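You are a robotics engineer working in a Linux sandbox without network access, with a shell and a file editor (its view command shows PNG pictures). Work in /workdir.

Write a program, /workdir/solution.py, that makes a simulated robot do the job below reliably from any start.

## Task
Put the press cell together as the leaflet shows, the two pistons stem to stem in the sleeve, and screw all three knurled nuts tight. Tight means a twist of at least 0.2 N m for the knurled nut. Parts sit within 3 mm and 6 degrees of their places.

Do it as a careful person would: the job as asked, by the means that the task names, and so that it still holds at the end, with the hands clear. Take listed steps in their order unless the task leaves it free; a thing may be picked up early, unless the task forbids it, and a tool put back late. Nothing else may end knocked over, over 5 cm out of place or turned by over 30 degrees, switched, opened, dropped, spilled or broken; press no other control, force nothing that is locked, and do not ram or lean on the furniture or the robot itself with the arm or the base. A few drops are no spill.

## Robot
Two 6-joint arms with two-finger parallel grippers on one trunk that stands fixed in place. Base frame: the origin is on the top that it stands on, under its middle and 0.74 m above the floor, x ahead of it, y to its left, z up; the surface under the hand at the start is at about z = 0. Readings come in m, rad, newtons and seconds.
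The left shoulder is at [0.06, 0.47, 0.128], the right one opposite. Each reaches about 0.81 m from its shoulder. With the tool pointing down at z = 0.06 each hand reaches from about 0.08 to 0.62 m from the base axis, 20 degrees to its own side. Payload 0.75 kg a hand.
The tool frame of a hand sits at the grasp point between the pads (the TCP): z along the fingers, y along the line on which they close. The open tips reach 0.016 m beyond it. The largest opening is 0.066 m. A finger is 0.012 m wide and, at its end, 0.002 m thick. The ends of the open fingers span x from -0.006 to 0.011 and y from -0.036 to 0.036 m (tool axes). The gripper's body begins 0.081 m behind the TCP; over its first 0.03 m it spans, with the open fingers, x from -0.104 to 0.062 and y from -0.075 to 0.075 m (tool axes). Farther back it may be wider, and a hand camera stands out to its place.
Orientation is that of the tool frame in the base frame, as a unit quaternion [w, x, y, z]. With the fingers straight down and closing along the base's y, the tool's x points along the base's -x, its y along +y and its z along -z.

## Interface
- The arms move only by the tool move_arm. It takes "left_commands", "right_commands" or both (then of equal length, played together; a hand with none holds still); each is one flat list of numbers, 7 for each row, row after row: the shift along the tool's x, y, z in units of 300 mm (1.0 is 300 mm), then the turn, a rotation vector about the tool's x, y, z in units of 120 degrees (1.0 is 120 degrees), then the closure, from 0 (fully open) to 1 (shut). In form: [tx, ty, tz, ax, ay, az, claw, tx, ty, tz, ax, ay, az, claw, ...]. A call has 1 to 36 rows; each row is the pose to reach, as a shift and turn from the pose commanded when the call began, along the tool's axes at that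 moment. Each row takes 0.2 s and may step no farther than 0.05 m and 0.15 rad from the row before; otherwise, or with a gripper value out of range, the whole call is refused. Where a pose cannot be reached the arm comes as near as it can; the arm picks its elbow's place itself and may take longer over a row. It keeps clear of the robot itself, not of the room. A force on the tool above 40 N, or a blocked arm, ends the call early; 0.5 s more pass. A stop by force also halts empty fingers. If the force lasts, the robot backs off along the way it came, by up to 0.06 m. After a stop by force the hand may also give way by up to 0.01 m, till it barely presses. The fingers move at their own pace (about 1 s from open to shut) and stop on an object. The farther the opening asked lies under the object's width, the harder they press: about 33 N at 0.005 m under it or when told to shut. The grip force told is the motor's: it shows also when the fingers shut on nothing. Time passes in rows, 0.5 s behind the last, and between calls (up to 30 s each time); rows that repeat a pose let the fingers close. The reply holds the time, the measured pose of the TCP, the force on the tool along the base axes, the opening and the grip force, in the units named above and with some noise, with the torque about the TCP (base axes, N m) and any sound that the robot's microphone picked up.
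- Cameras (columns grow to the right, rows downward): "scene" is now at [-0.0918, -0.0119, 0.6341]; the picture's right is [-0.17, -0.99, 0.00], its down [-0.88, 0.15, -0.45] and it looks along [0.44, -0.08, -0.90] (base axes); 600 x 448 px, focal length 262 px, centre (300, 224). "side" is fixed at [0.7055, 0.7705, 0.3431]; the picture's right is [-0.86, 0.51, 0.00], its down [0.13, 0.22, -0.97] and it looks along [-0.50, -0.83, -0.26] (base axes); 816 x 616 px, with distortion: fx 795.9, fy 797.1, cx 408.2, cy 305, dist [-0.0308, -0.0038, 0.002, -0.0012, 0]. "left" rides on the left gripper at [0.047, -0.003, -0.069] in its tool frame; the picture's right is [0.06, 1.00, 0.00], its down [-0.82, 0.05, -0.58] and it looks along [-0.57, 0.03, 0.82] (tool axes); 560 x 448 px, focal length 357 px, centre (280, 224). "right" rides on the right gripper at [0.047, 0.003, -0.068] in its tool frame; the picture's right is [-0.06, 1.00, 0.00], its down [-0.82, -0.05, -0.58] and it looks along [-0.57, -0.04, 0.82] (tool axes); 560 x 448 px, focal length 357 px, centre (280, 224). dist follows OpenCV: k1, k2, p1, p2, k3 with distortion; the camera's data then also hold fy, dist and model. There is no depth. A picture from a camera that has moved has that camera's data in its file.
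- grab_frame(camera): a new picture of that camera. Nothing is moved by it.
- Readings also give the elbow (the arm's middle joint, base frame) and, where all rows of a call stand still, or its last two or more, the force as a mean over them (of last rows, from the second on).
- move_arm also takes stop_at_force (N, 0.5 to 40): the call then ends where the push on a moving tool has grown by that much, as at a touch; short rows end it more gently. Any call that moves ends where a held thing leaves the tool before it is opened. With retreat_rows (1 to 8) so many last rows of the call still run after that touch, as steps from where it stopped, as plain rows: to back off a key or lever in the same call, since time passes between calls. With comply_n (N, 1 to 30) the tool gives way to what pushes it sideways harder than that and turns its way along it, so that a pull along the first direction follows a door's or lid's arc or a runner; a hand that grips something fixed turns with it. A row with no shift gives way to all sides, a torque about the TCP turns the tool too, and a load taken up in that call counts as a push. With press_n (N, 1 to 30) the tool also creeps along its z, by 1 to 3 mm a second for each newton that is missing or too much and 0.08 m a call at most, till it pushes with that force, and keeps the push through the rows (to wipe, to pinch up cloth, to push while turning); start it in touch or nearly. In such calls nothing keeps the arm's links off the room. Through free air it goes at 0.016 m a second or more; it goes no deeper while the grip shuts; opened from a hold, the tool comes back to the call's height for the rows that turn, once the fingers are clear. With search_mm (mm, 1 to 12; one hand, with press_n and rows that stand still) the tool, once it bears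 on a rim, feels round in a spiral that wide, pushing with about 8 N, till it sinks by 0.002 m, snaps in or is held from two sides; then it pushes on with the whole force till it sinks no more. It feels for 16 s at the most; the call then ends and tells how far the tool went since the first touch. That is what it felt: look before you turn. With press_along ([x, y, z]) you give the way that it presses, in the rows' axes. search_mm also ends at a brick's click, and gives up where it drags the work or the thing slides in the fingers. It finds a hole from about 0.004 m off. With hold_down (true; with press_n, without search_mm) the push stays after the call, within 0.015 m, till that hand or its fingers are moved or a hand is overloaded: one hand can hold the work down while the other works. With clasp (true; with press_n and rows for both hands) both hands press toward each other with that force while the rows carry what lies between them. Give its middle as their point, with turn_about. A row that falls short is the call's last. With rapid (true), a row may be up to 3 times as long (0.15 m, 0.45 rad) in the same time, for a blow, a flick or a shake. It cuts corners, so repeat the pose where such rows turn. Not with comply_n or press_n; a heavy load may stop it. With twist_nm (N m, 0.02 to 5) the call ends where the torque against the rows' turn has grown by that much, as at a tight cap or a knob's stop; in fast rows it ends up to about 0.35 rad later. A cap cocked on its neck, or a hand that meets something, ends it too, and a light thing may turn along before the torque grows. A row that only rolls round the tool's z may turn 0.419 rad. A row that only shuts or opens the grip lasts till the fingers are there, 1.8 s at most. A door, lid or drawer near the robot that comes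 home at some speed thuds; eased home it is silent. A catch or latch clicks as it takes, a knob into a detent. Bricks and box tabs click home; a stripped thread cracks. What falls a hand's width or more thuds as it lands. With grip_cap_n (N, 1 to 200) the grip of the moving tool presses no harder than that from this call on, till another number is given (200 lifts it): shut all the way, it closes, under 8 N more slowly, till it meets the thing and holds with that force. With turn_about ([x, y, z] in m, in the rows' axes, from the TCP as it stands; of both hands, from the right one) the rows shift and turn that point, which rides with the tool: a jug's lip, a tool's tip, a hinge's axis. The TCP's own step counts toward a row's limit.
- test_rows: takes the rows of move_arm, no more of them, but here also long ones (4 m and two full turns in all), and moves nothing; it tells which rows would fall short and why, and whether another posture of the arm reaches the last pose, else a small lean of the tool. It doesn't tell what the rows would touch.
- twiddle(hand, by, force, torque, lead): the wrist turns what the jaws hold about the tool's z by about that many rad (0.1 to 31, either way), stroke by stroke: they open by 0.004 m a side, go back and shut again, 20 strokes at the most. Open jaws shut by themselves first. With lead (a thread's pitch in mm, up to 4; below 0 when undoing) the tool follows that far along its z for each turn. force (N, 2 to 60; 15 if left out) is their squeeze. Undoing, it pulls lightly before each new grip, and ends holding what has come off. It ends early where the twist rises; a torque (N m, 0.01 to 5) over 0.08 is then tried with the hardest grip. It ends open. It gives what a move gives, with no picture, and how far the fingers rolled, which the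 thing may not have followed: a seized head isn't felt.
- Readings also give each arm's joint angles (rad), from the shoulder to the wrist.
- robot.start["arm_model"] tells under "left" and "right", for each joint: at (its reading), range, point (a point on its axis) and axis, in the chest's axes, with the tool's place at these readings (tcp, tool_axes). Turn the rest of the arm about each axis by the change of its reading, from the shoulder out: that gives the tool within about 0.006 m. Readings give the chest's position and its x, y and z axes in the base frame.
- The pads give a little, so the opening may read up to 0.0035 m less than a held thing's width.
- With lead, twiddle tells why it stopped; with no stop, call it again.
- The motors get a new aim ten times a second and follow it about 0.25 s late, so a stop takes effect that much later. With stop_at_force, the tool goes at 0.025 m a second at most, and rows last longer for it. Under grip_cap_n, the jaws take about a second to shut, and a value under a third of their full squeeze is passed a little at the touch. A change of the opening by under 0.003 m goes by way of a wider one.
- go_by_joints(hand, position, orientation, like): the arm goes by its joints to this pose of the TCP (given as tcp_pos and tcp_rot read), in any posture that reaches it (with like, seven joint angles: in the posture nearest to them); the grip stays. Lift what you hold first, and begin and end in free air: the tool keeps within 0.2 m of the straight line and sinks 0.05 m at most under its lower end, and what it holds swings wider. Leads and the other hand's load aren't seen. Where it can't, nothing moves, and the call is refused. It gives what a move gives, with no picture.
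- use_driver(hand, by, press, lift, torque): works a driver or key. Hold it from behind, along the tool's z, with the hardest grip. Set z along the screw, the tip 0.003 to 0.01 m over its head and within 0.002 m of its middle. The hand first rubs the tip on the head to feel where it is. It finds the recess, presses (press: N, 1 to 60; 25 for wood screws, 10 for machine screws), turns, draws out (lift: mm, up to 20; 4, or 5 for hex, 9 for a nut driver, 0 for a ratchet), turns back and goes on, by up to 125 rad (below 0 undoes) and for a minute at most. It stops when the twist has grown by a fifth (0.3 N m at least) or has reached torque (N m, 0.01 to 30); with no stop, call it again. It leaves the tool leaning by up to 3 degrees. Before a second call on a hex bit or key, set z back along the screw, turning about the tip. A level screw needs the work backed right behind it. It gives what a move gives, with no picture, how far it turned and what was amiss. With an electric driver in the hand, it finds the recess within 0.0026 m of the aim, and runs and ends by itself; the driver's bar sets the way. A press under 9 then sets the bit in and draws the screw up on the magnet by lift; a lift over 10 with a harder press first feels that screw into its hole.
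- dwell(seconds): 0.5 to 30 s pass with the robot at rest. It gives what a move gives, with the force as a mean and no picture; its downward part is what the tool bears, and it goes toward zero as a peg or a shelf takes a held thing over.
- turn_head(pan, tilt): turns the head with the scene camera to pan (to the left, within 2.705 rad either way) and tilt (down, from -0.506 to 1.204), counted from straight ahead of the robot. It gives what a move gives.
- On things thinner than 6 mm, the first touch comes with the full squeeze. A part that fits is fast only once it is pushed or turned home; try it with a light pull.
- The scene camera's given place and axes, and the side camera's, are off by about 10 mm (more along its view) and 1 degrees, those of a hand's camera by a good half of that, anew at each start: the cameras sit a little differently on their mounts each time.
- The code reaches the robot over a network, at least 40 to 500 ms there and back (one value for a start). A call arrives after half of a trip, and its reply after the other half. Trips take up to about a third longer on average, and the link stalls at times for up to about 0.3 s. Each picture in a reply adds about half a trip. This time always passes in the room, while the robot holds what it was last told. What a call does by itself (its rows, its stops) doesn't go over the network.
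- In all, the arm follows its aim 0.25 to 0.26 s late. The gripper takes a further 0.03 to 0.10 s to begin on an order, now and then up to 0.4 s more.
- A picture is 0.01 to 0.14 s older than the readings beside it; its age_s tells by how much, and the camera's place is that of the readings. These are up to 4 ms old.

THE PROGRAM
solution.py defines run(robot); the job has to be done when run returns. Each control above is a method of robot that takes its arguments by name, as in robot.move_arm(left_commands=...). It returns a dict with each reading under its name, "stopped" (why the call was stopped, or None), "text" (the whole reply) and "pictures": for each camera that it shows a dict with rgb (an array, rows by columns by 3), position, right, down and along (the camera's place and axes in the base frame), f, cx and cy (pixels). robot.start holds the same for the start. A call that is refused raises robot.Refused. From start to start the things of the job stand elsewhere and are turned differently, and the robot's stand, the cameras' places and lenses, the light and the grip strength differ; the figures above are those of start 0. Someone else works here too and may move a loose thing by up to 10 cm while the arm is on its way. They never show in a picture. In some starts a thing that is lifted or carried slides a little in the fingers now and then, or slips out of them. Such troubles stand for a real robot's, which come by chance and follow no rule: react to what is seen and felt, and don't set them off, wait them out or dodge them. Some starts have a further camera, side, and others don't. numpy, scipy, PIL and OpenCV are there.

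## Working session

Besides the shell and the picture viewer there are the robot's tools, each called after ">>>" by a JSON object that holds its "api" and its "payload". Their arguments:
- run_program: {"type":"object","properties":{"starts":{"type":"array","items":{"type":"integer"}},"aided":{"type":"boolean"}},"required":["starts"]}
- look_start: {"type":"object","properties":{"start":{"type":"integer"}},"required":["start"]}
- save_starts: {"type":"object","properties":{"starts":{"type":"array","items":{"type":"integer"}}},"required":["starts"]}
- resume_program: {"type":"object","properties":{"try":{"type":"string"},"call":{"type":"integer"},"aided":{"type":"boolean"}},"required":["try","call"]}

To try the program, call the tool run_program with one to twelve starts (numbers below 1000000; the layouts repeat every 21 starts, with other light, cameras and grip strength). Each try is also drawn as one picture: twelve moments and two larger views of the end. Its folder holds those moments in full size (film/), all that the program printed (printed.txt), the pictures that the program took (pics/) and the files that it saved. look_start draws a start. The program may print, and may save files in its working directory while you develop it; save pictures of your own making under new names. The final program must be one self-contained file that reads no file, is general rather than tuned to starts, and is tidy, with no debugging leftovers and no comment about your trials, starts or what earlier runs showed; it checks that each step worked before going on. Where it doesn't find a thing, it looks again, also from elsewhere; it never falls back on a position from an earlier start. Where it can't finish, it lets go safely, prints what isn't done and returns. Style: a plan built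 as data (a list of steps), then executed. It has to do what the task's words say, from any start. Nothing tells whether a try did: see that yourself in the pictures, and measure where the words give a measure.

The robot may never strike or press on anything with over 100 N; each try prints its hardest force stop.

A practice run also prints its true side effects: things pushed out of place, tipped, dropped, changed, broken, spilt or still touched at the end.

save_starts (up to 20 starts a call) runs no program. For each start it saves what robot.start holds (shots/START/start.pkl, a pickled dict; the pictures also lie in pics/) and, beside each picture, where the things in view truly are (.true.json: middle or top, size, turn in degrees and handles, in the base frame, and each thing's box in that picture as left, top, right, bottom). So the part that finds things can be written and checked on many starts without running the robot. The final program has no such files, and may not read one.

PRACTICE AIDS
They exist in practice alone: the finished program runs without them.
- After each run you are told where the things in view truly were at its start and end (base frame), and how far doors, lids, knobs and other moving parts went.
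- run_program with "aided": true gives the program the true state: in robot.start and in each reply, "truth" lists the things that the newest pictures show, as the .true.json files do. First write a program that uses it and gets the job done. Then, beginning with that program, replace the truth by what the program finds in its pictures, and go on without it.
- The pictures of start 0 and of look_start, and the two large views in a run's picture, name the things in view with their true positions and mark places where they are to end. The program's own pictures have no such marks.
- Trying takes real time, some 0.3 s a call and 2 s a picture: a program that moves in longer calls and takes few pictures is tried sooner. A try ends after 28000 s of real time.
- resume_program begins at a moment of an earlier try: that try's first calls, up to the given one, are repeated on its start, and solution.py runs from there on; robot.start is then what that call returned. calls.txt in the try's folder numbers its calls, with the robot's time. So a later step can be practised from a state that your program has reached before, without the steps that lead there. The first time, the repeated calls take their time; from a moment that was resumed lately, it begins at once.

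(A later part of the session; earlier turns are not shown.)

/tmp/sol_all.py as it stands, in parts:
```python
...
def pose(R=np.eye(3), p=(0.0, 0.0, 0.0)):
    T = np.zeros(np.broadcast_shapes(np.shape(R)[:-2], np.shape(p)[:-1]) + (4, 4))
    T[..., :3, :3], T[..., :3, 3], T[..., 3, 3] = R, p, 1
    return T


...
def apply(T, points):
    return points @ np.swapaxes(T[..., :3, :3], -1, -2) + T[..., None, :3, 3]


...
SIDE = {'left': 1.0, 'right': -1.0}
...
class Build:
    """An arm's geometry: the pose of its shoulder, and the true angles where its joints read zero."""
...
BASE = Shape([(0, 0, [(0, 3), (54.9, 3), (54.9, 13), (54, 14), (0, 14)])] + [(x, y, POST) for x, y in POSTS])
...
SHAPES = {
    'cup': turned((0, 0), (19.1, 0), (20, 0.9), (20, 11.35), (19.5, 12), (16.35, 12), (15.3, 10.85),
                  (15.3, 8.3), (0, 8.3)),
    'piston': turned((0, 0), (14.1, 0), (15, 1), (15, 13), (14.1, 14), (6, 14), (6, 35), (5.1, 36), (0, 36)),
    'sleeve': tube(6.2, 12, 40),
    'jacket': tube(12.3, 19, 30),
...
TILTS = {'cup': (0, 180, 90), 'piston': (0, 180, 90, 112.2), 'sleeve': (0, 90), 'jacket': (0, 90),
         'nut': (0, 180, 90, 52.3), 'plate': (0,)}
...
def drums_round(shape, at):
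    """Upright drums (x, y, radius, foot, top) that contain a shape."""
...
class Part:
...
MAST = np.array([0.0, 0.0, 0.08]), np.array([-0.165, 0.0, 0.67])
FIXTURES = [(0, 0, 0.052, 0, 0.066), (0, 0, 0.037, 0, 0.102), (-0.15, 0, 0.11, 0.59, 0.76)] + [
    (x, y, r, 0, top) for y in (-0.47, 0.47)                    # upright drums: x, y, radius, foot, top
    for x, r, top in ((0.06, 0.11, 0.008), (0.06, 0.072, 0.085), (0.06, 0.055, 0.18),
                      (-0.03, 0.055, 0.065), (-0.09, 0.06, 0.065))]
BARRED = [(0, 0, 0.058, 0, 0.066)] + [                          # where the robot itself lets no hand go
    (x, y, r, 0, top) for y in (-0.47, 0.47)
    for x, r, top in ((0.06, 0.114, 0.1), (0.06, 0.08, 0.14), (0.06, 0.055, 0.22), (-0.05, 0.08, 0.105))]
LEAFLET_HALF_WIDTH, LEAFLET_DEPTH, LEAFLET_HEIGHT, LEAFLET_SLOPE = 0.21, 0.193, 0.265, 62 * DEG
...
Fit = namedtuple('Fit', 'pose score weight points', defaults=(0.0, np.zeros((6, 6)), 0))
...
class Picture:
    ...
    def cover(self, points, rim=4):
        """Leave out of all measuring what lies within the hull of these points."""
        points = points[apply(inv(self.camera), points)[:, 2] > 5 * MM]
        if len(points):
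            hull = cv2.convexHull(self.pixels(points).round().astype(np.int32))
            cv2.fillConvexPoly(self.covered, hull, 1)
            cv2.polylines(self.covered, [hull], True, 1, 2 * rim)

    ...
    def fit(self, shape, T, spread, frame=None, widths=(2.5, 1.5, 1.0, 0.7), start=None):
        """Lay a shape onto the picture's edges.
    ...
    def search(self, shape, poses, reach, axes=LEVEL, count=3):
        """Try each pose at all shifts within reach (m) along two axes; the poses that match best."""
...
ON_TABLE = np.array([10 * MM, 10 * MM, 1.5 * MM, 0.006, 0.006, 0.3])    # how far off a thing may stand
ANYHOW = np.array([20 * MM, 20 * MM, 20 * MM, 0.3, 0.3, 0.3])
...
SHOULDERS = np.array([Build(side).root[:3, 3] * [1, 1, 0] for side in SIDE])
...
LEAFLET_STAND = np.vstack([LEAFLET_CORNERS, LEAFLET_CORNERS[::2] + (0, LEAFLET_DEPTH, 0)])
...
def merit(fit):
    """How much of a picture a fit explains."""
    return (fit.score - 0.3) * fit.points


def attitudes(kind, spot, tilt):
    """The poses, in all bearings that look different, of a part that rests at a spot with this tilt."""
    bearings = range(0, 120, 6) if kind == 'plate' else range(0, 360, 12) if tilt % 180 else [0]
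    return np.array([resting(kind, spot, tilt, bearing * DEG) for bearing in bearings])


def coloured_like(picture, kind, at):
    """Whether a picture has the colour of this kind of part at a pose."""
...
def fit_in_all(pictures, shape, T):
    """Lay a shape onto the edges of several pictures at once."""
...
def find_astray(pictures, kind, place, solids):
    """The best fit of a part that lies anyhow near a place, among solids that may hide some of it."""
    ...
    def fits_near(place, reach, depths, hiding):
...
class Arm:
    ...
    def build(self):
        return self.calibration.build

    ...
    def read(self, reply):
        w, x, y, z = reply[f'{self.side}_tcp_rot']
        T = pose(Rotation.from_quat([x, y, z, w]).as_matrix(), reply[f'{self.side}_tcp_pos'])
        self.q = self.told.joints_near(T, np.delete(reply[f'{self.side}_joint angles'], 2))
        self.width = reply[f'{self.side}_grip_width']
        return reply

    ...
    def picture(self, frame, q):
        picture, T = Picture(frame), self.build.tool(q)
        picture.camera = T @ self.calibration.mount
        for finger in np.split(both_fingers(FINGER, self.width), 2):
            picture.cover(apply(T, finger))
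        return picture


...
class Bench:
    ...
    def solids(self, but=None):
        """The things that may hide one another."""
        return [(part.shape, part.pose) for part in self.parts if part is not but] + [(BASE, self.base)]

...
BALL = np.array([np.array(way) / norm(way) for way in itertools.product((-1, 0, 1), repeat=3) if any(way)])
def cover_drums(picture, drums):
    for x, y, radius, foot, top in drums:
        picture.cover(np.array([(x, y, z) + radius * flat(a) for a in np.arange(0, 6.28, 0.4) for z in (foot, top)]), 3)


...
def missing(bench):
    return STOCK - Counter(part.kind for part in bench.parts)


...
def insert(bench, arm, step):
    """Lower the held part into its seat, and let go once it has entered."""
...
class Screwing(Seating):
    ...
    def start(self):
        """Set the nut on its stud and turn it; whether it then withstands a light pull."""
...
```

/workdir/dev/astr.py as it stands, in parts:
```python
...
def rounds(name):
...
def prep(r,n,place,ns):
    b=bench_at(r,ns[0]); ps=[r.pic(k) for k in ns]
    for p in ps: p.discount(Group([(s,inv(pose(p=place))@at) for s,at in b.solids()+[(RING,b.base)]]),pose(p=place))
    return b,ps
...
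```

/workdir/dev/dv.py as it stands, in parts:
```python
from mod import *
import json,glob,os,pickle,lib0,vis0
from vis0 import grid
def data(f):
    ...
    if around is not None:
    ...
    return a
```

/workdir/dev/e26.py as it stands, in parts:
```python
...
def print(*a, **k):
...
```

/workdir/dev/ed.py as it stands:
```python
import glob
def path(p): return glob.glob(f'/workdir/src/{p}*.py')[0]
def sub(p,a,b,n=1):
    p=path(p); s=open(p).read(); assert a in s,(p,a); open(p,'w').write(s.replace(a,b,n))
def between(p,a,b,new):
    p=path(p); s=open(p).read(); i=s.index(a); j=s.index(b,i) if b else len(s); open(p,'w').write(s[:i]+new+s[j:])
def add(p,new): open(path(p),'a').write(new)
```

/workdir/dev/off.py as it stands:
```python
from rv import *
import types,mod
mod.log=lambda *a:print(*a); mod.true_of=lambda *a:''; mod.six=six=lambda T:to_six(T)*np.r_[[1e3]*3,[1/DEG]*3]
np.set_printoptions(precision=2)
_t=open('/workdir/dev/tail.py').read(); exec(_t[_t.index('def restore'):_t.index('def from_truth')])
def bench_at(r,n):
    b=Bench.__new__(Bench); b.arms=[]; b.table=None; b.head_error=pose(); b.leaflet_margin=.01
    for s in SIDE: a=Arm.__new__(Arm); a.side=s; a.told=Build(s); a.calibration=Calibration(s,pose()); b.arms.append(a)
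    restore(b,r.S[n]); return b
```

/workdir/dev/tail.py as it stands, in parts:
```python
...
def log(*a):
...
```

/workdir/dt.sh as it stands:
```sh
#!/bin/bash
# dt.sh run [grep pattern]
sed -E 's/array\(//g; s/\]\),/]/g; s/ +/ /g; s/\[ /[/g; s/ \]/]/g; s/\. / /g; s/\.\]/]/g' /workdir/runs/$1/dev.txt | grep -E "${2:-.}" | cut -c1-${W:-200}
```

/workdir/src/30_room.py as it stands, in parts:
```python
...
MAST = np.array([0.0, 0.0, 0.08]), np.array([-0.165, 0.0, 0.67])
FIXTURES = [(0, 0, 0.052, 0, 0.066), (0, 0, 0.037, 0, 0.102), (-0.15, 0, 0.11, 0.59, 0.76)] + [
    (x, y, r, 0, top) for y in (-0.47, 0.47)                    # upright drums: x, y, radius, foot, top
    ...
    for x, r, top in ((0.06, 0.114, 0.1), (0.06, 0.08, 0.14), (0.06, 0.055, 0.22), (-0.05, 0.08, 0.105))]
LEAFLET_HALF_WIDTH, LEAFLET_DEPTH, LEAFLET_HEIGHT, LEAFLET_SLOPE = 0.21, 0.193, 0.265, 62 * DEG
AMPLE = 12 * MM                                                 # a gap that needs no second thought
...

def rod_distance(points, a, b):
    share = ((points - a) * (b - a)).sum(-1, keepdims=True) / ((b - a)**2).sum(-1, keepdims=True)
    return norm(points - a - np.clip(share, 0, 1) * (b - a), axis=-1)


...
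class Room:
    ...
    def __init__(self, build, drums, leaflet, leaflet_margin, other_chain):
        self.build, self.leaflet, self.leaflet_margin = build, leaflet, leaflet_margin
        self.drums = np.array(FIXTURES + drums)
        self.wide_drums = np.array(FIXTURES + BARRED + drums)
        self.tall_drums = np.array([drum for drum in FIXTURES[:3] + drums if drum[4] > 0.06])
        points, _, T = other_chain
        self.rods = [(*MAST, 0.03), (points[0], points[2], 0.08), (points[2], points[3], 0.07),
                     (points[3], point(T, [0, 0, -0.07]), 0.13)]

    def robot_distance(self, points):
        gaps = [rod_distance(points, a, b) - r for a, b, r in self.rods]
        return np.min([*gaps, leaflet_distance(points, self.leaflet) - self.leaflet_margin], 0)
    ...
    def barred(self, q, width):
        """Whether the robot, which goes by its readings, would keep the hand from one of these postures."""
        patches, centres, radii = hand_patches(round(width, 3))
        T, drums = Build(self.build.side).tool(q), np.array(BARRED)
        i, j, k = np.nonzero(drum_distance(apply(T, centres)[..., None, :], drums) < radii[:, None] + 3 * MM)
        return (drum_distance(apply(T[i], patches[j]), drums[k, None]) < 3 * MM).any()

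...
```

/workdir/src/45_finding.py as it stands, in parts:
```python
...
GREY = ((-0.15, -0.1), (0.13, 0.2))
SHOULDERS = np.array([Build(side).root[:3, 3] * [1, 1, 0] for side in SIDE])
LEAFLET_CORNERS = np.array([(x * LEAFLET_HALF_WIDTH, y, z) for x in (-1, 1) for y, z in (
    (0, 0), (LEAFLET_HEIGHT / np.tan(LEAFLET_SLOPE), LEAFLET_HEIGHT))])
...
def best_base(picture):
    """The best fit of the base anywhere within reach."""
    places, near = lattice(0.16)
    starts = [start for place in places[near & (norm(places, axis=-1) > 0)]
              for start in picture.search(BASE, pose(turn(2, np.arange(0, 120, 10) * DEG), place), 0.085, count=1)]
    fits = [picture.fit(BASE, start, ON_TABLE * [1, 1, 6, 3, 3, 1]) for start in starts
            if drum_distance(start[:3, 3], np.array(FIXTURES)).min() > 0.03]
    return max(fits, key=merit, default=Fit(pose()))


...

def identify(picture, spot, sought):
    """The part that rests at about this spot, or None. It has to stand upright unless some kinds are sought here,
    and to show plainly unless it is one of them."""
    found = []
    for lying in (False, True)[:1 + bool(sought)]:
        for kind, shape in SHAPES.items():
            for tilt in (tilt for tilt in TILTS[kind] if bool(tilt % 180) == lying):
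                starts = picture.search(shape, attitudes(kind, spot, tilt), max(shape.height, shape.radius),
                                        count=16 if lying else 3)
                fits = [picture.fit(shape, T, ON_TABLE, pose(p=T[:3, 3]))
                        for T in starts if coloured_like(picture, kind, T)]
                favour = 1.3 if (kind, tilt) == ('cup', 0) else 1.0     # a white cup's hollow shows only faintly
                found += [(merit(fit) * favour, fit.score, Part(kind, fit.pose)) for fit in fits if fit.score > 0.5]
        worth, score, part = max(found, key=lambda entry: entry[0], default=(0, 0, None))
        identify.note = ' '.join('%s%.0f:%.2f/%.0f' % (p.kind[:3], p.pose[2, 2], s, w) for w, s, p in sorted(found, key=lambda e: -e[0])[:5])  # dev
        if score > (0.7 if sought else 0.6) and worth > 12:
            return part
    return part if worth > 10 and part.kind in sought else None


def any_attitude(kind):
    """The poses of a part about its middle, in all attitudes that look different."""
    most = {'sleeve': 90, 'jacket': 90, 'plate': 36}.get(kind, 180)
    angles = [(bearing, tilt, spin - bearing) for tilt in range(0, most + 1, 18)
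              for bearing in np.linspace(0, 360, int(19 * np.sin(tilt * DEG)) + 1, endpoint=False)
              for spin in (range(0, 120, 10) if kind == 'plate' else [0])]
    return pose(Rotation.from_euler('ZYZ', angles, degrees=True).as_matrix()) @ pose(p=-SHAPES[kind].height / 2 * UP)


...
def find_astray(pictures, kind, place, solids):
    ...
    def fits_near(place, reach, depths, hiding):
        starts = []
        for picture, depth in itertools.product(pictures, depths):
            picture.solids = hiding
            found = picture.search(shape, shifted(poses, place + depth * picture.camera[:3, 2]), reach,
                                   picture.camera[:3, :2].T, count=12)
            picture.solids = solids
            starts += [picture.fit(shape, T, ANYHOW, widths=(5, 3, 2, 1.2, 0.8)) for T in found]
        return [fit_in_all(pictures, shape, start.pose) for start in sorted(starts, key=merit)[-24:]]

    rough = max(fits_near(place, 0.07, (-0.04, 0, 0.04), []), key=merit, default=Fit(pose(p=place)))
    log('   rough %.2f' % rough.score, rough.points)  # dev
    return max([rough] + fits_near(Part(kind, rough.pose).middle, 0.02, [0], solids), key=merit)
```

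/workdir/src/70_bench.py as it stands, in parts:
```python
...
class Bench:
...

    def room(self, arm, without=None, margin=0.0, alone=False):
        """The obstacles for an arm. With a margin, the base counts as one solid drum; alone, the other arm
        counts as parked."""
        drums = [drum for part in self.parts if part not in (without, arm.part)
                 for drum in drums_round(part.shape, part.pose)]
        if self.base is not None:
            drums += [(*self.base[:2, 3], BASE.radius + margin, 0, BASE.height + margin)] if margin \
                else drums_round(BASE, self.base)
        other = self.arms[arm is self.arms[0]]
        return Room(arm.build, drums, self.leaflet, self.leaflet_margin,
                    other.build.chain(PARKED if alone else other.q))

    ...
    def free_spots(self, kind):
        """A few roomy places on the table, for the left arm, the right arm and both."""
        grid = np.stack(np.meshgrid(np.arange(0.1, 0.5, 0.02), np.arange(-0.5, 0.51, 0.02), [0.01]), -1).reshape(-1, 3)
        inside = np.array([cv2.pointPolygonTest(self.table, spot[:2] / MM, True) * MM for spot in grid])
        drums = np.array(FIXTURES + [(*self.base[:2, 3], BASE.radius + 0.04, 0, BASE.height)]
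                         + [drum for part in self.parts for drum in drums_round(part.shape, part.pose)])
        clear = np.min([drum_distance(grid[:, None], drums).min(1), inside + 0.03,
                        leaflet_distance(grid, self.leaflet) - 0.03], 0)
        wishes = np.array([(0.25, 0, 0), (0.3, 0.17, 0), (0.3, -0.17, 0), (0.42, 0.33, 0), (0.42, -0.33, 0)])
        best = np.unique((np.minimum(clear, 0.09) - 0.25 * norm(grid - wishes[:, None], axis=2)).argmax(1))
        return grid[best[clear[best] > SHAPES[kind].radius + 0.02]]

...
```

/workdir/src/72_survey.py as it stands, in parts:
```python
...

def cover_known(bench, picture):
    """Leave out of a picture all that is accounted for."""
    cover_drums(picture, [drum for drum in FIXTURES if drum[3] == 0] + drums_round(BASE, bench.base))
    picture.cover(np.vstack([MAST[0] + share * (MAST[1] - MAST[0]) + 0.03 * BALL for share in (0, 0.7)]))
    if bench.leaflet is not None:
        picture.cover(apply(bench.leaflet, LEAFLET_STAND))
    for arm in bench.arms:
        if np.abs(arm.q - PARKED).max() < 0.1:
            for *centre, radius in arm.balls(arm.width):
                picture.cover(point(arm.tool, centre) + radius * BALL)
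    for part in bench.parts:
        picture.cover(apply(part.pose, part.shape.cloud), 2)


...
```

```bash
cd /workdir/dev && cat > /tmp/ed1.py <<'E'
import sys; sys.path.insert(0,'/workdir/dev')
from ed import *
between('30','FIXTURES = [','LEAFLET_HALF_WIDTH, LEAFLET_DEPTH','''SHOULDERS = np.array([Build(side).root[:3, 3] * [1, 1, 0] for side in SIDE])
''')
sub('30','''def rod_distance(''','''def fixtures(shoulders):
    """The foot of the mast, the head and the feet of the arms as upright drums (x, y, radius, foot, top)."""
    return [(0, 0, 0.052, 0, 0.066), (0, 0, 0.037, 0, 0.102), (-0.15, 0, 0.11, 0.59, 0.76)] + [
        (x - back, y, radius, 0, top) for x, y, _ in shoulders for back, radius, top in (
            (0, 0.11, 0.008), (0, 0.072, 0.085), (0, 0.055, 0.18), (0.09, 0.055, 0.065), (0.15, 0.06, 0.065))]


def barred_zones(shoulders):
    """The drums into which the robot itself lets no hand go."""
    return [(0, 0, 0.058, 0, 0.066)] + [
        (x - back, y, radius, 0, top) for x, y, _ in shoulders for back, radius, top in (
            (0, 0.114, 0.1), (0, 0.08, 0.14), (0, 0.055, 0.22), (0.11, 0.08, 0.105))]


def rod_distance(''')
sub('30','''        self.drums = np.array(FIXTURES + drums)
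        self.wide_drums = np.array(FIXTURES + BARRED + drums)
        self.tall_drums = np.array([drum for drum in FIXTURES[:3] + drums if drum[4] > 0.06])
        points, _, T = other_chain
''','''        points, _, T = other_chain
        shoulders = build.root[:3, 3], points[0]
        self.drums = np.array(fixtures(shoulders) + drums)
        self.wide_drums = np.array(fixtures(shoulders) + barred_zones(shoulders) + drums)
        self.tall_drums = np.array([drum for drum in fixtures(shoulders=()) + drums if drum[4] > 0.06])
''')
sub('30','np.array(BARRED)','np.array(barred_zones(SHOULDERS))')
sub('45','''SHOULDERS = np.array([Build(side).root[:3, 3] * [1, 1, 0] for side in SIDE])
''','')
sub('45','np.array(FIXTURES)','np.array(fixtures(SHOULDERS))')
sub('70','np.array(FIXTURES + [(*self.base','np.array(self.fixtures() + [(*self.base')
sub('70','''    def room(self, arm''','''    def fixtures(self):
        return fixtures([arm.build.root[:3, 3] for arm in self.arms])

    def room(self, arm''')
sub('72','for drum in FIXTURES if','for drum in bench.fixtures() if')

between('45','def identify(','def any_attitude','''def all_round(fit):
    """Whether a fit rests on edges of more than one direction, unlike a fit on a seam of the table."""
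    weak, firm = np.linalg.eigvalsh(fit.weight[:2, :2])
    return weak > 0.24 * firm


def plausibility(kind, fit):
    hollow = kind == 'cup' and fit.pose[2, 2] > 0.9             # a white cup's hollow shows only faintly
    return merit(fit) * (fit.score - 0.3) * (1.6 if hollow else 1.0)


def identify(picture, spot, sought):
    """The part that rests at about this spot, or None. It has to stand upright unless some kinds are sought here,
    and to show plainly unless it is one of them."""
    found = []
    for lying in (False, True)[:1 + bool(sought)]:
        for kind, shape in SHAPES.items():
            for tilt in (tilt for tilt in TILTS[kind] if bool(tilt % 180) == lying):
                starts = picture.search(shape, attitudes(kind, spot, tilt), max(shape.height, shape.radius),
                                        count=16 if lying else 3)
                fits = [picture.fit(shape, T, ON_TABLE, pose(p=T[:3, 3]))
                        for T in starts if coloured_like(picture, kind, T)]
                found += [(kind, fit) for fit in fits if fit.score > 0.5 and all_round(fit)]
        kind, best = max(found, key=lambda entry: plausibility(*entry), default=(None, Fit(None)))
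        identify.note = ' '.join('%s%.0f:%.2f/%.0f' % (k[:3], f.pose[2, 2], f.score, merit(f)) for k, f in sorted(found, key=lambda e: -plausibility(*e))[:5])  # dev
        if best.score > (0.7 if sought else 0.6) and merit(best) > 12:
            return Part(kind, best.pose)
    return Part(kind, best.pose) if merit(best) > 10 and kind in sought else None


''')
sub('72','''def cover_known(bench, picture):
    """Leave out of a picture all that is accounted for."""
    cover_drums(picture, [drum for drum in bench.fixtures() if drum[3] == 0] + drums_round(BASE, bench.base))
    picture.cover(np.vstack([MAST[0] + share * (MAST[1] - MAST[0]) + 0.03 * BALL for share in (0, 0.7)]))
    if bench.leaflet is not None:
        picture.cover(apply(bench.leaflet, LEAFLET_STAND))
''','''def cover_leaflet(bench, picture):
    if bench.leaflet is not None:
        picture.cover(apply(bench.leaflet, LEAFLET_STAND))


def cover_known(bench, picture):
    """Leave out of a picture all that is accounted for."""
    cover_drums(picture, [drum for drum in bench.fixtures() if drum[3] == 0] + drums_round(BASE, bench.base))
    picture.cover(np.vstack([MAST[0] + share * (MAST[1] - MAST[0]) + 0.03 * BALL for share in (0, 0.7)]))
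    cover_leaflet(bench, picture)
''')
E
python3 /tmp/ed1.py; cd /workdir; W=200 ./dt.sh 046_start103 'INJECT|astray|TROUBLE|found|GAVE|rough|ROUND' | tail -22;  W=200 ./dt.sh 046_start96 'INJECT|astray|TROUBLE|found|GAVE|rough|ROUND' | tail -22; cd dev; N=1 timeout 550 python3 astr.py 046_start103 046_start96
```

```text
[238 483s] TROUBLE x ['carry_out', 'insert', 'arrive']
[308 726s] ROUND [268.2 59.8 60.2]
[308 726s] rough 0.36 477
[308 726s] astray piston 0.45 495 [358.6 128.2 51.1] tilt 6 ([269., 54., 40] 0, 38.0)
[329 812s] ROUND [445 -237.5 8]
[329 812s] rough 0.38 216
[329 812s] astray piston 0.42 249 [472 -259.2 4.3] tilt 127 ([269., 54., 40] 0, 38.0)
[357 944s] ROUND [-200 -295 8]
[357 944s] rough 0.19 392
[357 944s] astray piston 0.22 362 [-265.1 -261.3 113.4] tilt 90 ([270., 55., 76] 180, 80.0)
[410 1156s] TROUBLE not to be found: piston ['carry_out', 'survey', 'find_parts']
[478 1391s] ROUND [268.2 59.8 60.2]
[478 1391s] rough 0.36 457
[478 1391s] astray piston 0.54 373 [367.6 129.7 33.4] tilt 4 ([269., 54., 40] 0, 38.0)
[500 1481s] ROUND [192.5 -140 8]
[500 1481s] rough 0.43 230
[500 1481s] astray piston 0.43 230 [213.8 -156.9 -1.7] tilt 164 ([269., 54., 40] 0, 38.0)
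[519 1563s] ROUND [445 -237.5 8]
[519 1563s] rough 0.40 216
[519 1563s] astray piston 0.40 235 [472.3 -253.2 -0.4] tilt 154 ([269., 54., 40] 0, 38.0)
[574 1768s] TROUBLE not to be found: piston ['carry_out', 'survey', 'find_parts']
[575 1775s] GAVE UP
[72 167s] found plate [211.5 -585 6.3] tilt 0 pla1:0.88/229 ([209., -596., 6] 0, -149.0)
[74 172s] found sleeve [404.5 -135.6 20.2] tilt 0 sle1:0.85/78 ([401., -140., 20] 0, 64.0)
[225 476s] INJECT piston h 79
[225 476s] TROUBLE x ['carry_out', 'insert', 'arrive']
[297 707s] ROUND [383.2 52.2 59.9]
[297 707s] rough 0.55 476
[297 707s] astray piston 0.55 476 [454.9 7.9 31.6] tilt 43 ([383., 47., 40] 0, -165.0)
[316 794s] ROUND [80 -182.5 8]
[316 794s] rough 0.44 360
[316 794s] astray piston 0.44 360 [93.7 -202 -1.3] tilt 172 ([383., 47., 40] 0, -165.0)
[340 901s] ROUND [-200 195 8]
[340 901s] rough 0.30 696
[340 901s] astray piston 0.30 694 [-237.1 202.2 92.5] tilt 72 ([383., 47., 76] 180, -32.0)
[397 1128s] TROUBLE not to be found: piston ['carry_out', 'survey', 'find_parts']
[474 1385s] ROUND [383.2 52.2 59.9]
[474 1385s] rough 0.81 302
[474 1385s] astray piston 0.81 320 [384.1 51.9 75.7] tilt 180 ([383., 47., 76] 180, -32.0)
[535 1546s] INJECT plate h 32
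[535 1546s] TROUBLE x ['carry_out', 'insert', 'arrive']
[612 1794s] ROUND [384.1 52 60]
[612 1794s] rough 0.82 1640
[612 1794s] astray plate 0.82 1640 [383.1 51.9 108] tilt 0 ([377., 39., 108] 0, 151.0)
046_start103 [308 726s]    rough 0.36 477
   rough 0.37 491
    piston 0.44 372 [334.5  114.58  48.17] [ 0.24  0.21 -0.95] 32s
046_start96 [297 707s]    rough 0.55 476
   rough 0.56 451
    piston 0.56 451 [460.21   7.32  35.5 ] [-0.5  -0.19  0.84] 29s
```

```bash
cd /workdir/dev && cat > /tmp/ed2.py <<'E'
import sys; sys.path.insert(0,'/workdir/dev')
from ed import *
sub('45','''            starts += [picture.fit(shape, T, ANYHOW, widths=(5, 3, 2, 1.2, 0.8)) for T in found]
        return [fit_in_all(pictures, shape, start.pose) for start in sorted(starts, key=merit)[-24:]]

    rough = max(fits_near(place, 0.07, (-0.04, 0, 0.04), []), key=merit, default=Fit(pose(p=place)))
''','''            starts += sorted((picture.fit(shape, T, ANYHOW, widths=(5, 3, 2, 1.2, 0.8)) for T in found), key=merit)[-2:]
        return [fit_in_all(pictures, shape, start.pose) for start in starts]

    rough = max(fits_near(place, 0.07, (-0.04, 0, 0.04), []) + fits_near(place, 0.04, [0], solids),
                key=merit, default=Fit(pose(p=place)))
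''')
sub('72','''def cover_leaflet(bench, picture):
    if bench.leaflet is not None:
        picture.cover(apply(bench.leaflet, LEAFLET_STAND))


''','')
sub('72','''    cover_leaflet(bench, picture)
''','''    if bench.leaflet is not None:
        picture.cover(apply(bench.leaflet, LEAFLET_STAND))
''')
E
python3 /tmp/ed2.py; cat > astr2.py <<'E'
from astr import *
mod.log=lambda *a:0
names=[os.path.basename(d) for d in sorted(glob.glob('/workdir/runs/04[2-6]_*'))]
for name in names[int(sys.argv[1])::2]:
    L=open(f'/workdir/runs/{name}/dev.txt').read().split('\n')
    for r,n,place,ns,line in rounds(name):
        old=[l for l in L if l.startswith(f'[{n} ') and 'astray' in l]
        if not old or not ns: continue
        sc=float(old[0].split()[4])
        if sc<.6 and place[2]<.05: continue
        try: b,ps=prep(r,n,place,ns)
        except Exception as e: print('skip',name,e); continue
        for kind in missing(b):
            t=time.time(); f=find_astray(ps,kind,place,b.solids()); print(name,n,kind,'NEW %.2f'%f.score,f.points,(Part(kind,f.pose).middle*1e3).round(),'%.0fs'%(time.time()-t),'OLD',re.sub(' +',' ',' '.join(old[0].split()[4:]))[:100],flush=True)
E
(timeout 1500 python3 astr2.py 0 > /tmp/as0.txt 2>&1 &); timeout 1500 python3 astr2.py 1 > /tmp/as1.txt 2>&1; sleep 5; cat /tmp/as0.txt /tmp/as1.txt
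```

```text
Still running in the background as job /tmp/bash_jobs.1000/0b0ead970f47 (pid 11675).
```

```bash
cd /workdir; W=200 ./dt.sh 046_start106 '^\[1(1[5-9]|2[0-9]|3[0-5]) '; echo; W=200 ./dt.sh 046_start107 '^\[1(0[0-9]|1[0-9]|2[0-9]) '; echo;  W=200 ./dt.sh 046_start98 '^\[4(5[8-9]|6[0-9]|7[0-2]) '; cat src/60_arm.py
```

```text
[115 266s] hold piston 0.80 186 [-0.1 0 0.1 -0.1 0.2 0] loose 0.80 [-0.2 -0 0.5 -0.1 0.6 0] w 11.2
[115 266s] at [67.2 -225.5 157.4] tilt 0.4 ([67., -226., 158] 0, 15.0)
[115 266s] base 0.68 396 [0.5 0.1 -0 -0 0 -0.2] [65.7 -227.4 0.1] ([66., -228., 62] 0, 172.0)
[117 270s] hold piston 0.00 0 [0 -0 -0 -0 0 -0] loose 0.68 [2.1 0.3 -1.9 -1 4.6 0.4] w 11.2
[117 270s] at [64.8 -230.6 48.5] tilt 4.9 ([67., -228., 48] 0, 15.0)
[117 270s] base 0.64 408 [-0.3 0.3 -0 -0.1 -0 -0.1] [65.4 -227 0] ([66., -228., 62] 0, 172.0)
[120 276s] settled [0.3 0.2 6]
[121 278s] pushed -4 [0.8 6.2 3.3] [-1.3, -4.6, 11.5]
[122 283s] wiggled -4 [0.3 7.1 2.5]
[124 284s] hold piston 0.67 53 [-2.3 -0.6 -0.7 0.1 0.1 -0.1] loose 0.77 [-2.5 -0.5 -0.9 0.5 1.2 -0.4] w 11.2
[124 284s] at [66.5 -224.3 48.7] tilt 1.5 ([67., -225., 48] 1, 16.0)
[124 284s] base 0.62 492 [-0.1 0.1 -0 0.1 0 -0.1] [65.3 -226.9 0] ([66., -228., 62] 0, 172.0)
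[127 291s] settled [0.2 0 5.3]
[128 293s] move_arm STOPPED stopped in row 6 (right hand): the force on the tool passed its limit at 46 N (the readings are from after the stop); the commanded pose is now the measured one
[128 293s] TROUBLE the right arm was stopped in row 6 (right hand): the force on the tool passed its limit at 46 N (the readings are from after the stop); the commanded pose is now the measured one ['
[132 303s] hold piston 0.75 201 [0.1 0.1 0.3 0.1 1.4 -0] loose 0.86 [-0.2 0.1 0.7 0.1 2.7 -0] w 11.2
[132 303s] at [279.9 -242.1 62.8] tilt 2.4 ([280., -241., 64] 2, -155.0)
[134 307s] put at [2.5 2 -0.5 -0 -0.1 -0]

[100 234s] at grasp [0.2 -0.7 0.2]
[101 234s] sight cup 0.80 272 [0.1 0.5 0] [488.4 121.4 7.3] ([494., 119., 6] 0, 139.0)
[104 238s] hold cup 0.74 210 [0.2 -0.1 -0.1 -0 -0.1 0] loose 0.74 [0.3 -0.1 -0.3 -0.1 -0.1 0.1] w 38.9
[104 238s] at [488.9 121.6 54.2] tilt 0.4 ([494., 119., 53] 0, 139.0)
[108 248s] hold cup 0.77 222 [0.2 -0.1 -0.1 -0 -0 0.1] loose 0.77 [0.2 -0 -0.2 -0 -0 0.1] w 38.9
[108 248s] at [156.9 -61.1 144.6] tilt 0.2 ([161., -62., 144] 1, 141.0)
[108 248s] base 0.73 366 [0 -0.3 0.7 -0 -0 0.1] [157.4 -63.4 0.7] ([162., -64., 62] 0, 117.0)
[110 253s] hold cup 0.84 142 [-0 -0 0 -0 0 0] loose 0.84 [-0 -0 0 -0 0 0.1] w 38.9
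[110 253s] at [157 -62.2 26.7] tilt 0.1 ([161., -64., 26] 1, 141.0)
[110 253s] base 0.70 715 [-0.1 0.3 0 -0 -0.1 -0.1] [157.3 -63.1 0.8] ([162., -64., 62] 0, 117.0)
[111 256s] settled [-0 -0.3 4.2]
[112 258s] pushed -5 [0.4 -1 2.5] [0.9, 3.4, 4.6]
[113 262s] wiggled -5 [0.2 -1.1 2.2]
[115 264s] hold cup 0.82 149 [-0 -0 -0 -0 -0.1 0] loose 0.82 [-0 -0 0 -0 -0.1 0] w 38.9
[115 264s] at [157.7 -63.2 29] tilt 0.4 ([162., -64., 28] 0, 141.0)
[115 264s] base 0.65 678 [0.1 -1.2 -0.1 0 0 -0.3] [157.4 -64.2 0.7] ([162., -65., 62] 0, 116.0)
[119 272s] settled [0.2 -0.8 5.3]
[120 275s] pushed -5 [0.6 -1.6 3.1] [-2.3, 8.1, 4.9]
[121 279s] wiggled -5 [0.4 -1.5 2.3]
[123 281s] hold cup 0.79 173 [0 -0 -0 0 -0.3 -0] loose 0.79 [0.1 -0 -0.1 0 -0.3 -0] w 38.9
[123 281s] at [158.6 -65.3 29.7] tilt 0.7 ([163., -66., 29] 0, 141.0)
[123 281s] base 0.44 528 [0 -0.2 0.3 0.1 -0.1 0.4] [157.5 -64.5 1] ([162., -66., 62] 0, 116.0)
[123 281s] base moved 0.66 545 [0.5 -1.2 0.8 -0.1 -0.2 -0.7]
[125 286s] settled [-0.1 0.3 4.6]
[126 288s] pushed -5 [0.1 -0.3 2.2] [-1.3, 9.4, 4.3]
[127 293s] wiggled -5 [0.9 -2.7 4]
[128 294s] TROUBLE the cup does not enter its seat ['carry_out', 'insert']

[461 1210s] base 0.70 586 [0.9 0.1 0.3 -0 0.1 -0.2] [318.4 64.5 0.4] ([321., 66., 62] 0, 162.0)
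[461 1210s] seated? plate 0.75 337 free 0.76 [-0.3 0.4 0.3 -0.1 0 0] ([314., 74., 108] 0, 42.0) ([321., 66., 62] 0, 162.0)
[461 1210s] STEP nut 1 screwed tight 14:21:31
[461 1210s] leg nut [204.7 -91.4 9.1] left grip 0 0 cost 3.3 19.2 0.0 None
[464 1224s] sight nut 0.79 56 [1 -16.6 0] [205.7 -108 9.1] ([211., -106., 9] 0, 59.0)
[464 1224s] TROUBLE the nut cannot be gripped as planned ['carry_out', 'pick', 'grasp']
[467 1234s] cell in overview 0.77 [-1.2 0.9 -0.2 -0 -0 -0.1]
[467 1234s] leg nut [205.7 -108 9.1] right grip 0 0 cost 2.4 2.5 46.7 ([160., -20., 0] [0., 0., 1]))
[469 1250s] sight nut 0.79 61 [0.3 0.4 -0.2] [206 -107.6 8.9] ([211., -106., 9] 0, 59.0)
[471 1254s] sight nut 0.72 73 [0 0 -0] [206.1 -107.5 8.9] ([211., -106., 9] 0, 59.0)


# ---------------------------------------------------------------- moving an arm

SAG = np.array([0, 3.1, 1.5, 9.5, 7.5, 10]) * 1e-3          # rad that a joint gives to 1 N m
STICK = np.array([3.8, 9, 8.5, 3.8, 3.8, 3.8]) * 1e-3       # rad by which friction holds a joint back
STICK_UNDER_LOAD = np.array([0, 1.45, 0, 0, 0, 0]) * 1e-3   # and more of it for each N m
PARKED = np.array([0.2, -0.6, 1.7, 0, 1.7, 0])


class Arm:
    """One arm, moved by joint postures and by true tool poses."""

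    def __init__(self, robot, side):
        self.robot, self.side, self.told = robot, side, Build(side)
        self.read(robot.start)
        frame = robot.grab_frame(camera=side)['pictures'][side]
        self.calibration = Calibration(side, inv(self.told.tool(self.q)) @ Picture(frame).camera)
        self.aim = None                         # the posture last commanded
        self.opening = OPEN                     # the opening last commanded
        self.part = self.grip = None            # what is in the fingers, and how it was taken
        self.hold = None                        # its pose in the tool frame
        self.free_height = 0.0                  # the height from which the tool last went down to its work

    @property
    def build(self):
        return self.calibration.build

    @property
    def tool(self):
        return self.build.tool(self.q)

    def balls(self, width):
        """Balls (x, y, z, radius) in the tool frame that contain the hand and what it holds."""
        balls = [HAND_BALLS, both_fingers(FINGER_BALLS, width)]
        if self.part:
            cloud = apply(self.hold, self.part.shape.cloud[::6])
            balls.append(np.c_[cloud, np.full(len(cloud), 5 * MM)])
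        return np.vstack(balls)

    def read(self, reply):
        w, x, y, z = reply[f'{self.side}_tcp_rot']
        T = pose(Rotation.from_quat([x, y, z, w]).as_matrix(), reply[f'{self.side}_tcp_pos'])
        self.q = self.told.joints_near(T, np.delete(reply[f'{self.side}_joint angles'], 2))
        self.width = reply[f'{self.side}_grip_width']
        return reply

    def call(self, control, aim, may_stop=False, **arguments):
        """Make a call that is to end with this posture commanded, and check that it does."""
        self.aim = None
        try:
            reply = self.read(control(**arguments))
        except self.robot.Refused as refusal:
            raise Trouble(f'a move of the {self.side} arm was refused: {refusal}') from refusal
        if reply['stopped']:
            if not may_stop:
                raise Trouble(f"the {self.side} arm was {reply['stopped']}")
        elif 'out of reach' in reply['text'] or np.abs(self.q - aim).max() > 0.2:
            log('SHORT', [v for k, v in reply.items() if 'out of reach' in k], self.q * 100, aim * 100)  # dev
            raise Trouble(f'the {self.side} arm did not get to the posture asked for')
        else:
            self.aim = aim
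        return reply

    def order(self, q, step=0.0):
        """The posture to command so that the joints, coming by this step, end at q."""
        load = self.told.weight_torques(q)
        return q - SAG * load + (STICK + STICK_UNDER_LOAD * np.abs(load)) * np.clip(step / 0.001, -1, 1)

    def step_to(self, q):
        """Go a short way by the joints, which also makes the command known again."""
        aim = self.order(q)
        T = self.told.tool(aim)
        x, y, z, w = Rotation.from_matrix(T[:3, :3]).as_quat()
        self.call(self.robot.go_by_joints, aim, hand=self.side, position=T[:3, 3].tolist(),
                  orientation=[w, x, y, z], like=np.insert(aim, 2, 0).tolist())

    def play(self, postures, opening=None, **options):
        """Send postures as rows; the reply of the last call."""
        if self.aim is None:
            self.step_to(self.q)
        if opening is not None:
            self.opening = opening
        for some in np.split(np.array(postures), range(36, len(postures), 36)):
            moves = to_six(inv(self.told.tool(self.aim)) @ self.told.tool(some))
            rows = np.c_[moves[:, :3] / 0.3, moves[:, 3:] / (120 * DEG), np.full(len(some), 1 - self.opening / OPEN)]
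            reply = self.call(self.robot.move_arm, some[-1], 'twist_nm' in options,
                              **{f'{self.side}_commands': rows.ravel().tolist()}, **options)
            if reply['stopped']:
                break
        return reply

    def follow(self, way, opening=None):
        """Go briskly through joint postures."""
        postures = [way[0]]
        for a, b in zip(way, way[1:]):
            if a[4] * b[4] < 0 or abs(a[4]) < BENT / 2:         # rows lose their way at a straight wrist
                self.play(self.order(np.array(postures)), opening)
                self.step_to(b)
                postures = [b]
            else:
                T = self.told.tool(np.linspace(a, b, 21))
                pace = norm(to_six(inv(T[:-1]) @ T[1:]).reshape(-1, 2, 3), axis=2).max(0) * 20
                rows = int(max(pace[0] / 0.04, pace[1] / 0.13, np.abs(b - a).max() / 0.2)) + 1
                postures += list(np.linspace(a, b, rows + 1)[1:])
        orders = self.order(np.array(postures))
        self.play([*orders, *[self.order(way[-1], way[-1] - way[-2])] * 2, orders[-1]], opening)

    def glide(self, *goals, stride=12 * MM, swivel=0.09, **options):
        """Take the tool along straight lines through true poses, by stride (m) and swivel (rad) a row."""
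        postures, T = [self.q], self.tool
        for goal in goals:
            move = to_six(inv(T) @ goal)
            rows = int(max(norm(move[:3]) / stride, norm(move[3:]) / swivel)) + 1
            for k in range(rows):
                postures.append(self.build.joints_near(T @ from_six(move * (k + 1) / rows), postures[-1]))
            T = goal
        steps = np.diff(postures, axis=0)
        if joint_room(np.array(postures[1:])).min() < 0 or np.abs(steps).max() > 0.5:
            raise Trouble(f'the {self.side} arm cannot follow a straight line here')
        orders = self.order(np.array(postures[1:]), steps * 2)
        return self.play([*orders, orders[-1], orders[-1], self.order(postures[-1])], **options)

    def settle(self, goal, about=TIP, within=(0.4 * MM, 1.0 * MM), tries=3):
        """Nudge the fewest joints that bring a point of the tool to where it is at the goal pose."""
        weight = 1 / np.array([within[0], within[0], within[1], 0.01, 0.01, 0.015])
        for _ in range(tries):
            points, axes, T = self.build.chain(self.q)
            miss = np.r_[point(goal, about) - point(T, about), rotvec(goal[:3, :3] @ T[:3, :3].T)] * weight
            if norm(miss) < 1.5:
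                break
            effect = np.c_[np.cross(axes, point(T, about) - points), axes].T * weight[:, None]
            options = []
            for used in itertools.product((0, 1), repeat=6):
                J = effect * used
                step = np.linalg.solve(J.T @ J + 100 * np.eye(6), J.T @ miss)
                scatter = J * np.array([1, 2.5, 1.5, 1.5, 1.5, 1.5]) * 1e-3
                options.append((norm(J @ step - miss)**2 + (scatter**2).sum(), step))
            step = min(options, key=lambda option: option[0])[1]
            if not step.any():
                break
            self.play([self.order(self.q + step, step)] * 3 + [self.order(self.q + step)])

    def rise(self):
        """Go straight up towards free air, as far as the arm can."""
        for height in np.arange(self.free_height - self.tool[2, 3], 5 * MM, -5 * MM):
            goal = shifted(self.tool, height * UP)
            if comfortable(self.build.joints_near(goal, self.q), 0.0):
                self.glide(goal, stride=20 * MM)
                break

    def ease(self):
        """Stop pushing against what the hand touches."""
        self.play([self.order(self.q)] * 2)

    def fingers(self, opening):
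        self.play([self.order(self.q) if self.aim is None else self.aim], opening)

    def look(self):
        """A picture of the hand's camera with its true pose, the fingers left out."""
        self.frame = self.robot.grab_frame(camera=self.side)['pictures'][self.side]
        return self.picture(self.frame, self.q)

    def picture(self, frame, q):
        picture, T = Picture(frame), self.build.tool(q)
        picture.camera = T @ self.calibration.mount
        for finger in np.split(both_fingers(FINGER, self.width), 2):
            picture.cover(apply(T, finger))
        return picture
```

```bash
cd /workdir/dev; W=200 ../dt.sh 046_start106 '^\[1(0[0-9]|1[0-4]) .*leg'; SC=1.5 COLS=2 timeout 100 python3 rv.py 046_start106 117 124; python3 - <<'E'
import json
for l in open('/workdir/runs/046_start106/log.jsonl'):
    d=json.loads(l)
    if 116<=d['n']<=129 and 'right_tcp_pos' in d: print(d['n'],d['call'],d['by'][-3:],d['right_tcp_pos'],d['right_wrist_force'],d['right_joint angles'])
E
```

```text
[101 238s] leg piston [195.9 -30.8 17.9] right grip 3 20 cost 3.0 5.4 0.0 None
116 move_arm ['glide', 'play', 'call'] [0.0683, -0.2286, 0.0742] [0.6, 1.9, -0.9] [1.587, -0.463, 0.0, 2.604, -0.099, 0.649, 0.195]
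118 move_arm ['settle', 'play', 'call'] [0.0665, -0.2273, 0.0715] [0.4, -1.2, -3.4] [1.616, -0.49, 0.0, 2.658, -0.171, 0.55, 0.278]
119 move_arm ['settle', 'play', 'call'] [0.069, -0.2264, 0.0718] [0.8, -1.7, 0.0] [1.616, -0.49, 0.0, 2.658, -0.195, 0.55, 0.305]
120 move_arm ['settle', 'play', 'call'] [0.0683, -0.2267, 0.0719] [-0.6, -5.5, 0.0] [1.618, -0.49, 0.0, 2.658, -0.19, 0.55, 0.297]
121 move_arm ['glide', 'play', 'call'] [0.0686, -0.222, 0.0693] [-1.3, -4.6, 11.5] [1.62, -0.478, 0.0, 2.669, -0.218, 0.499, 0.326]
122 move_arm ['glide', 'play', 'call'] [0.068, -0.2209, 0.0685] [-1.8, -1.3, 10.3] [1.621, -0.468, 0.0, 2.665, -0.222, 0.499, 0.332]
123 move_arm ['glide', 'play', 'call'] [0.0682, -0.2256, 0.0727] [0.0, 4.3, 0.8] [1.627, -0.487, 0.0, 2.649, -0.204, 0.56, 0.316]
125 move_arm ['settle', 'play', 'call'] [0.0674, -0.2293, 0.0686] [-2.4, -0.3, -2.3] [1.625, -0.501, 0.0, 2.683, -0.204, 0.522, 0.325]
126 move_arm ['settle', 'play', 'call'] [0.0674, -0.2291, 0.0689] [-1.8, -0.5, -3.6] [1.618, -0.503, 0.0, 2.683, -0.192, 0.518, 0.311]
127 move_arm ['settle', 'play', 'call'] [0.0675, -0.2286, 0.0692] [-0.2, -1.4, -4.2] [1.618, -0.503, 0.0, 2.683, -0.192, 0.518, 0.312]
128 move_arm ['glide', 'play', 'call'] [0.0676, -0.2263, 0.0667] [0.3, 0.9, 0.2] [1.621, -0.49, 0.0, 2.69, -0.216, 0.489, 0.34]
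129 go_by_joints ['play', 'step_to', 'call'] [0.0676, -0.2264, 0.0667] [-0.6, 2.2, 1.4] [1.621, -0.49, 0.0, 2.69, -0.215, 0.489, 0.339]
```

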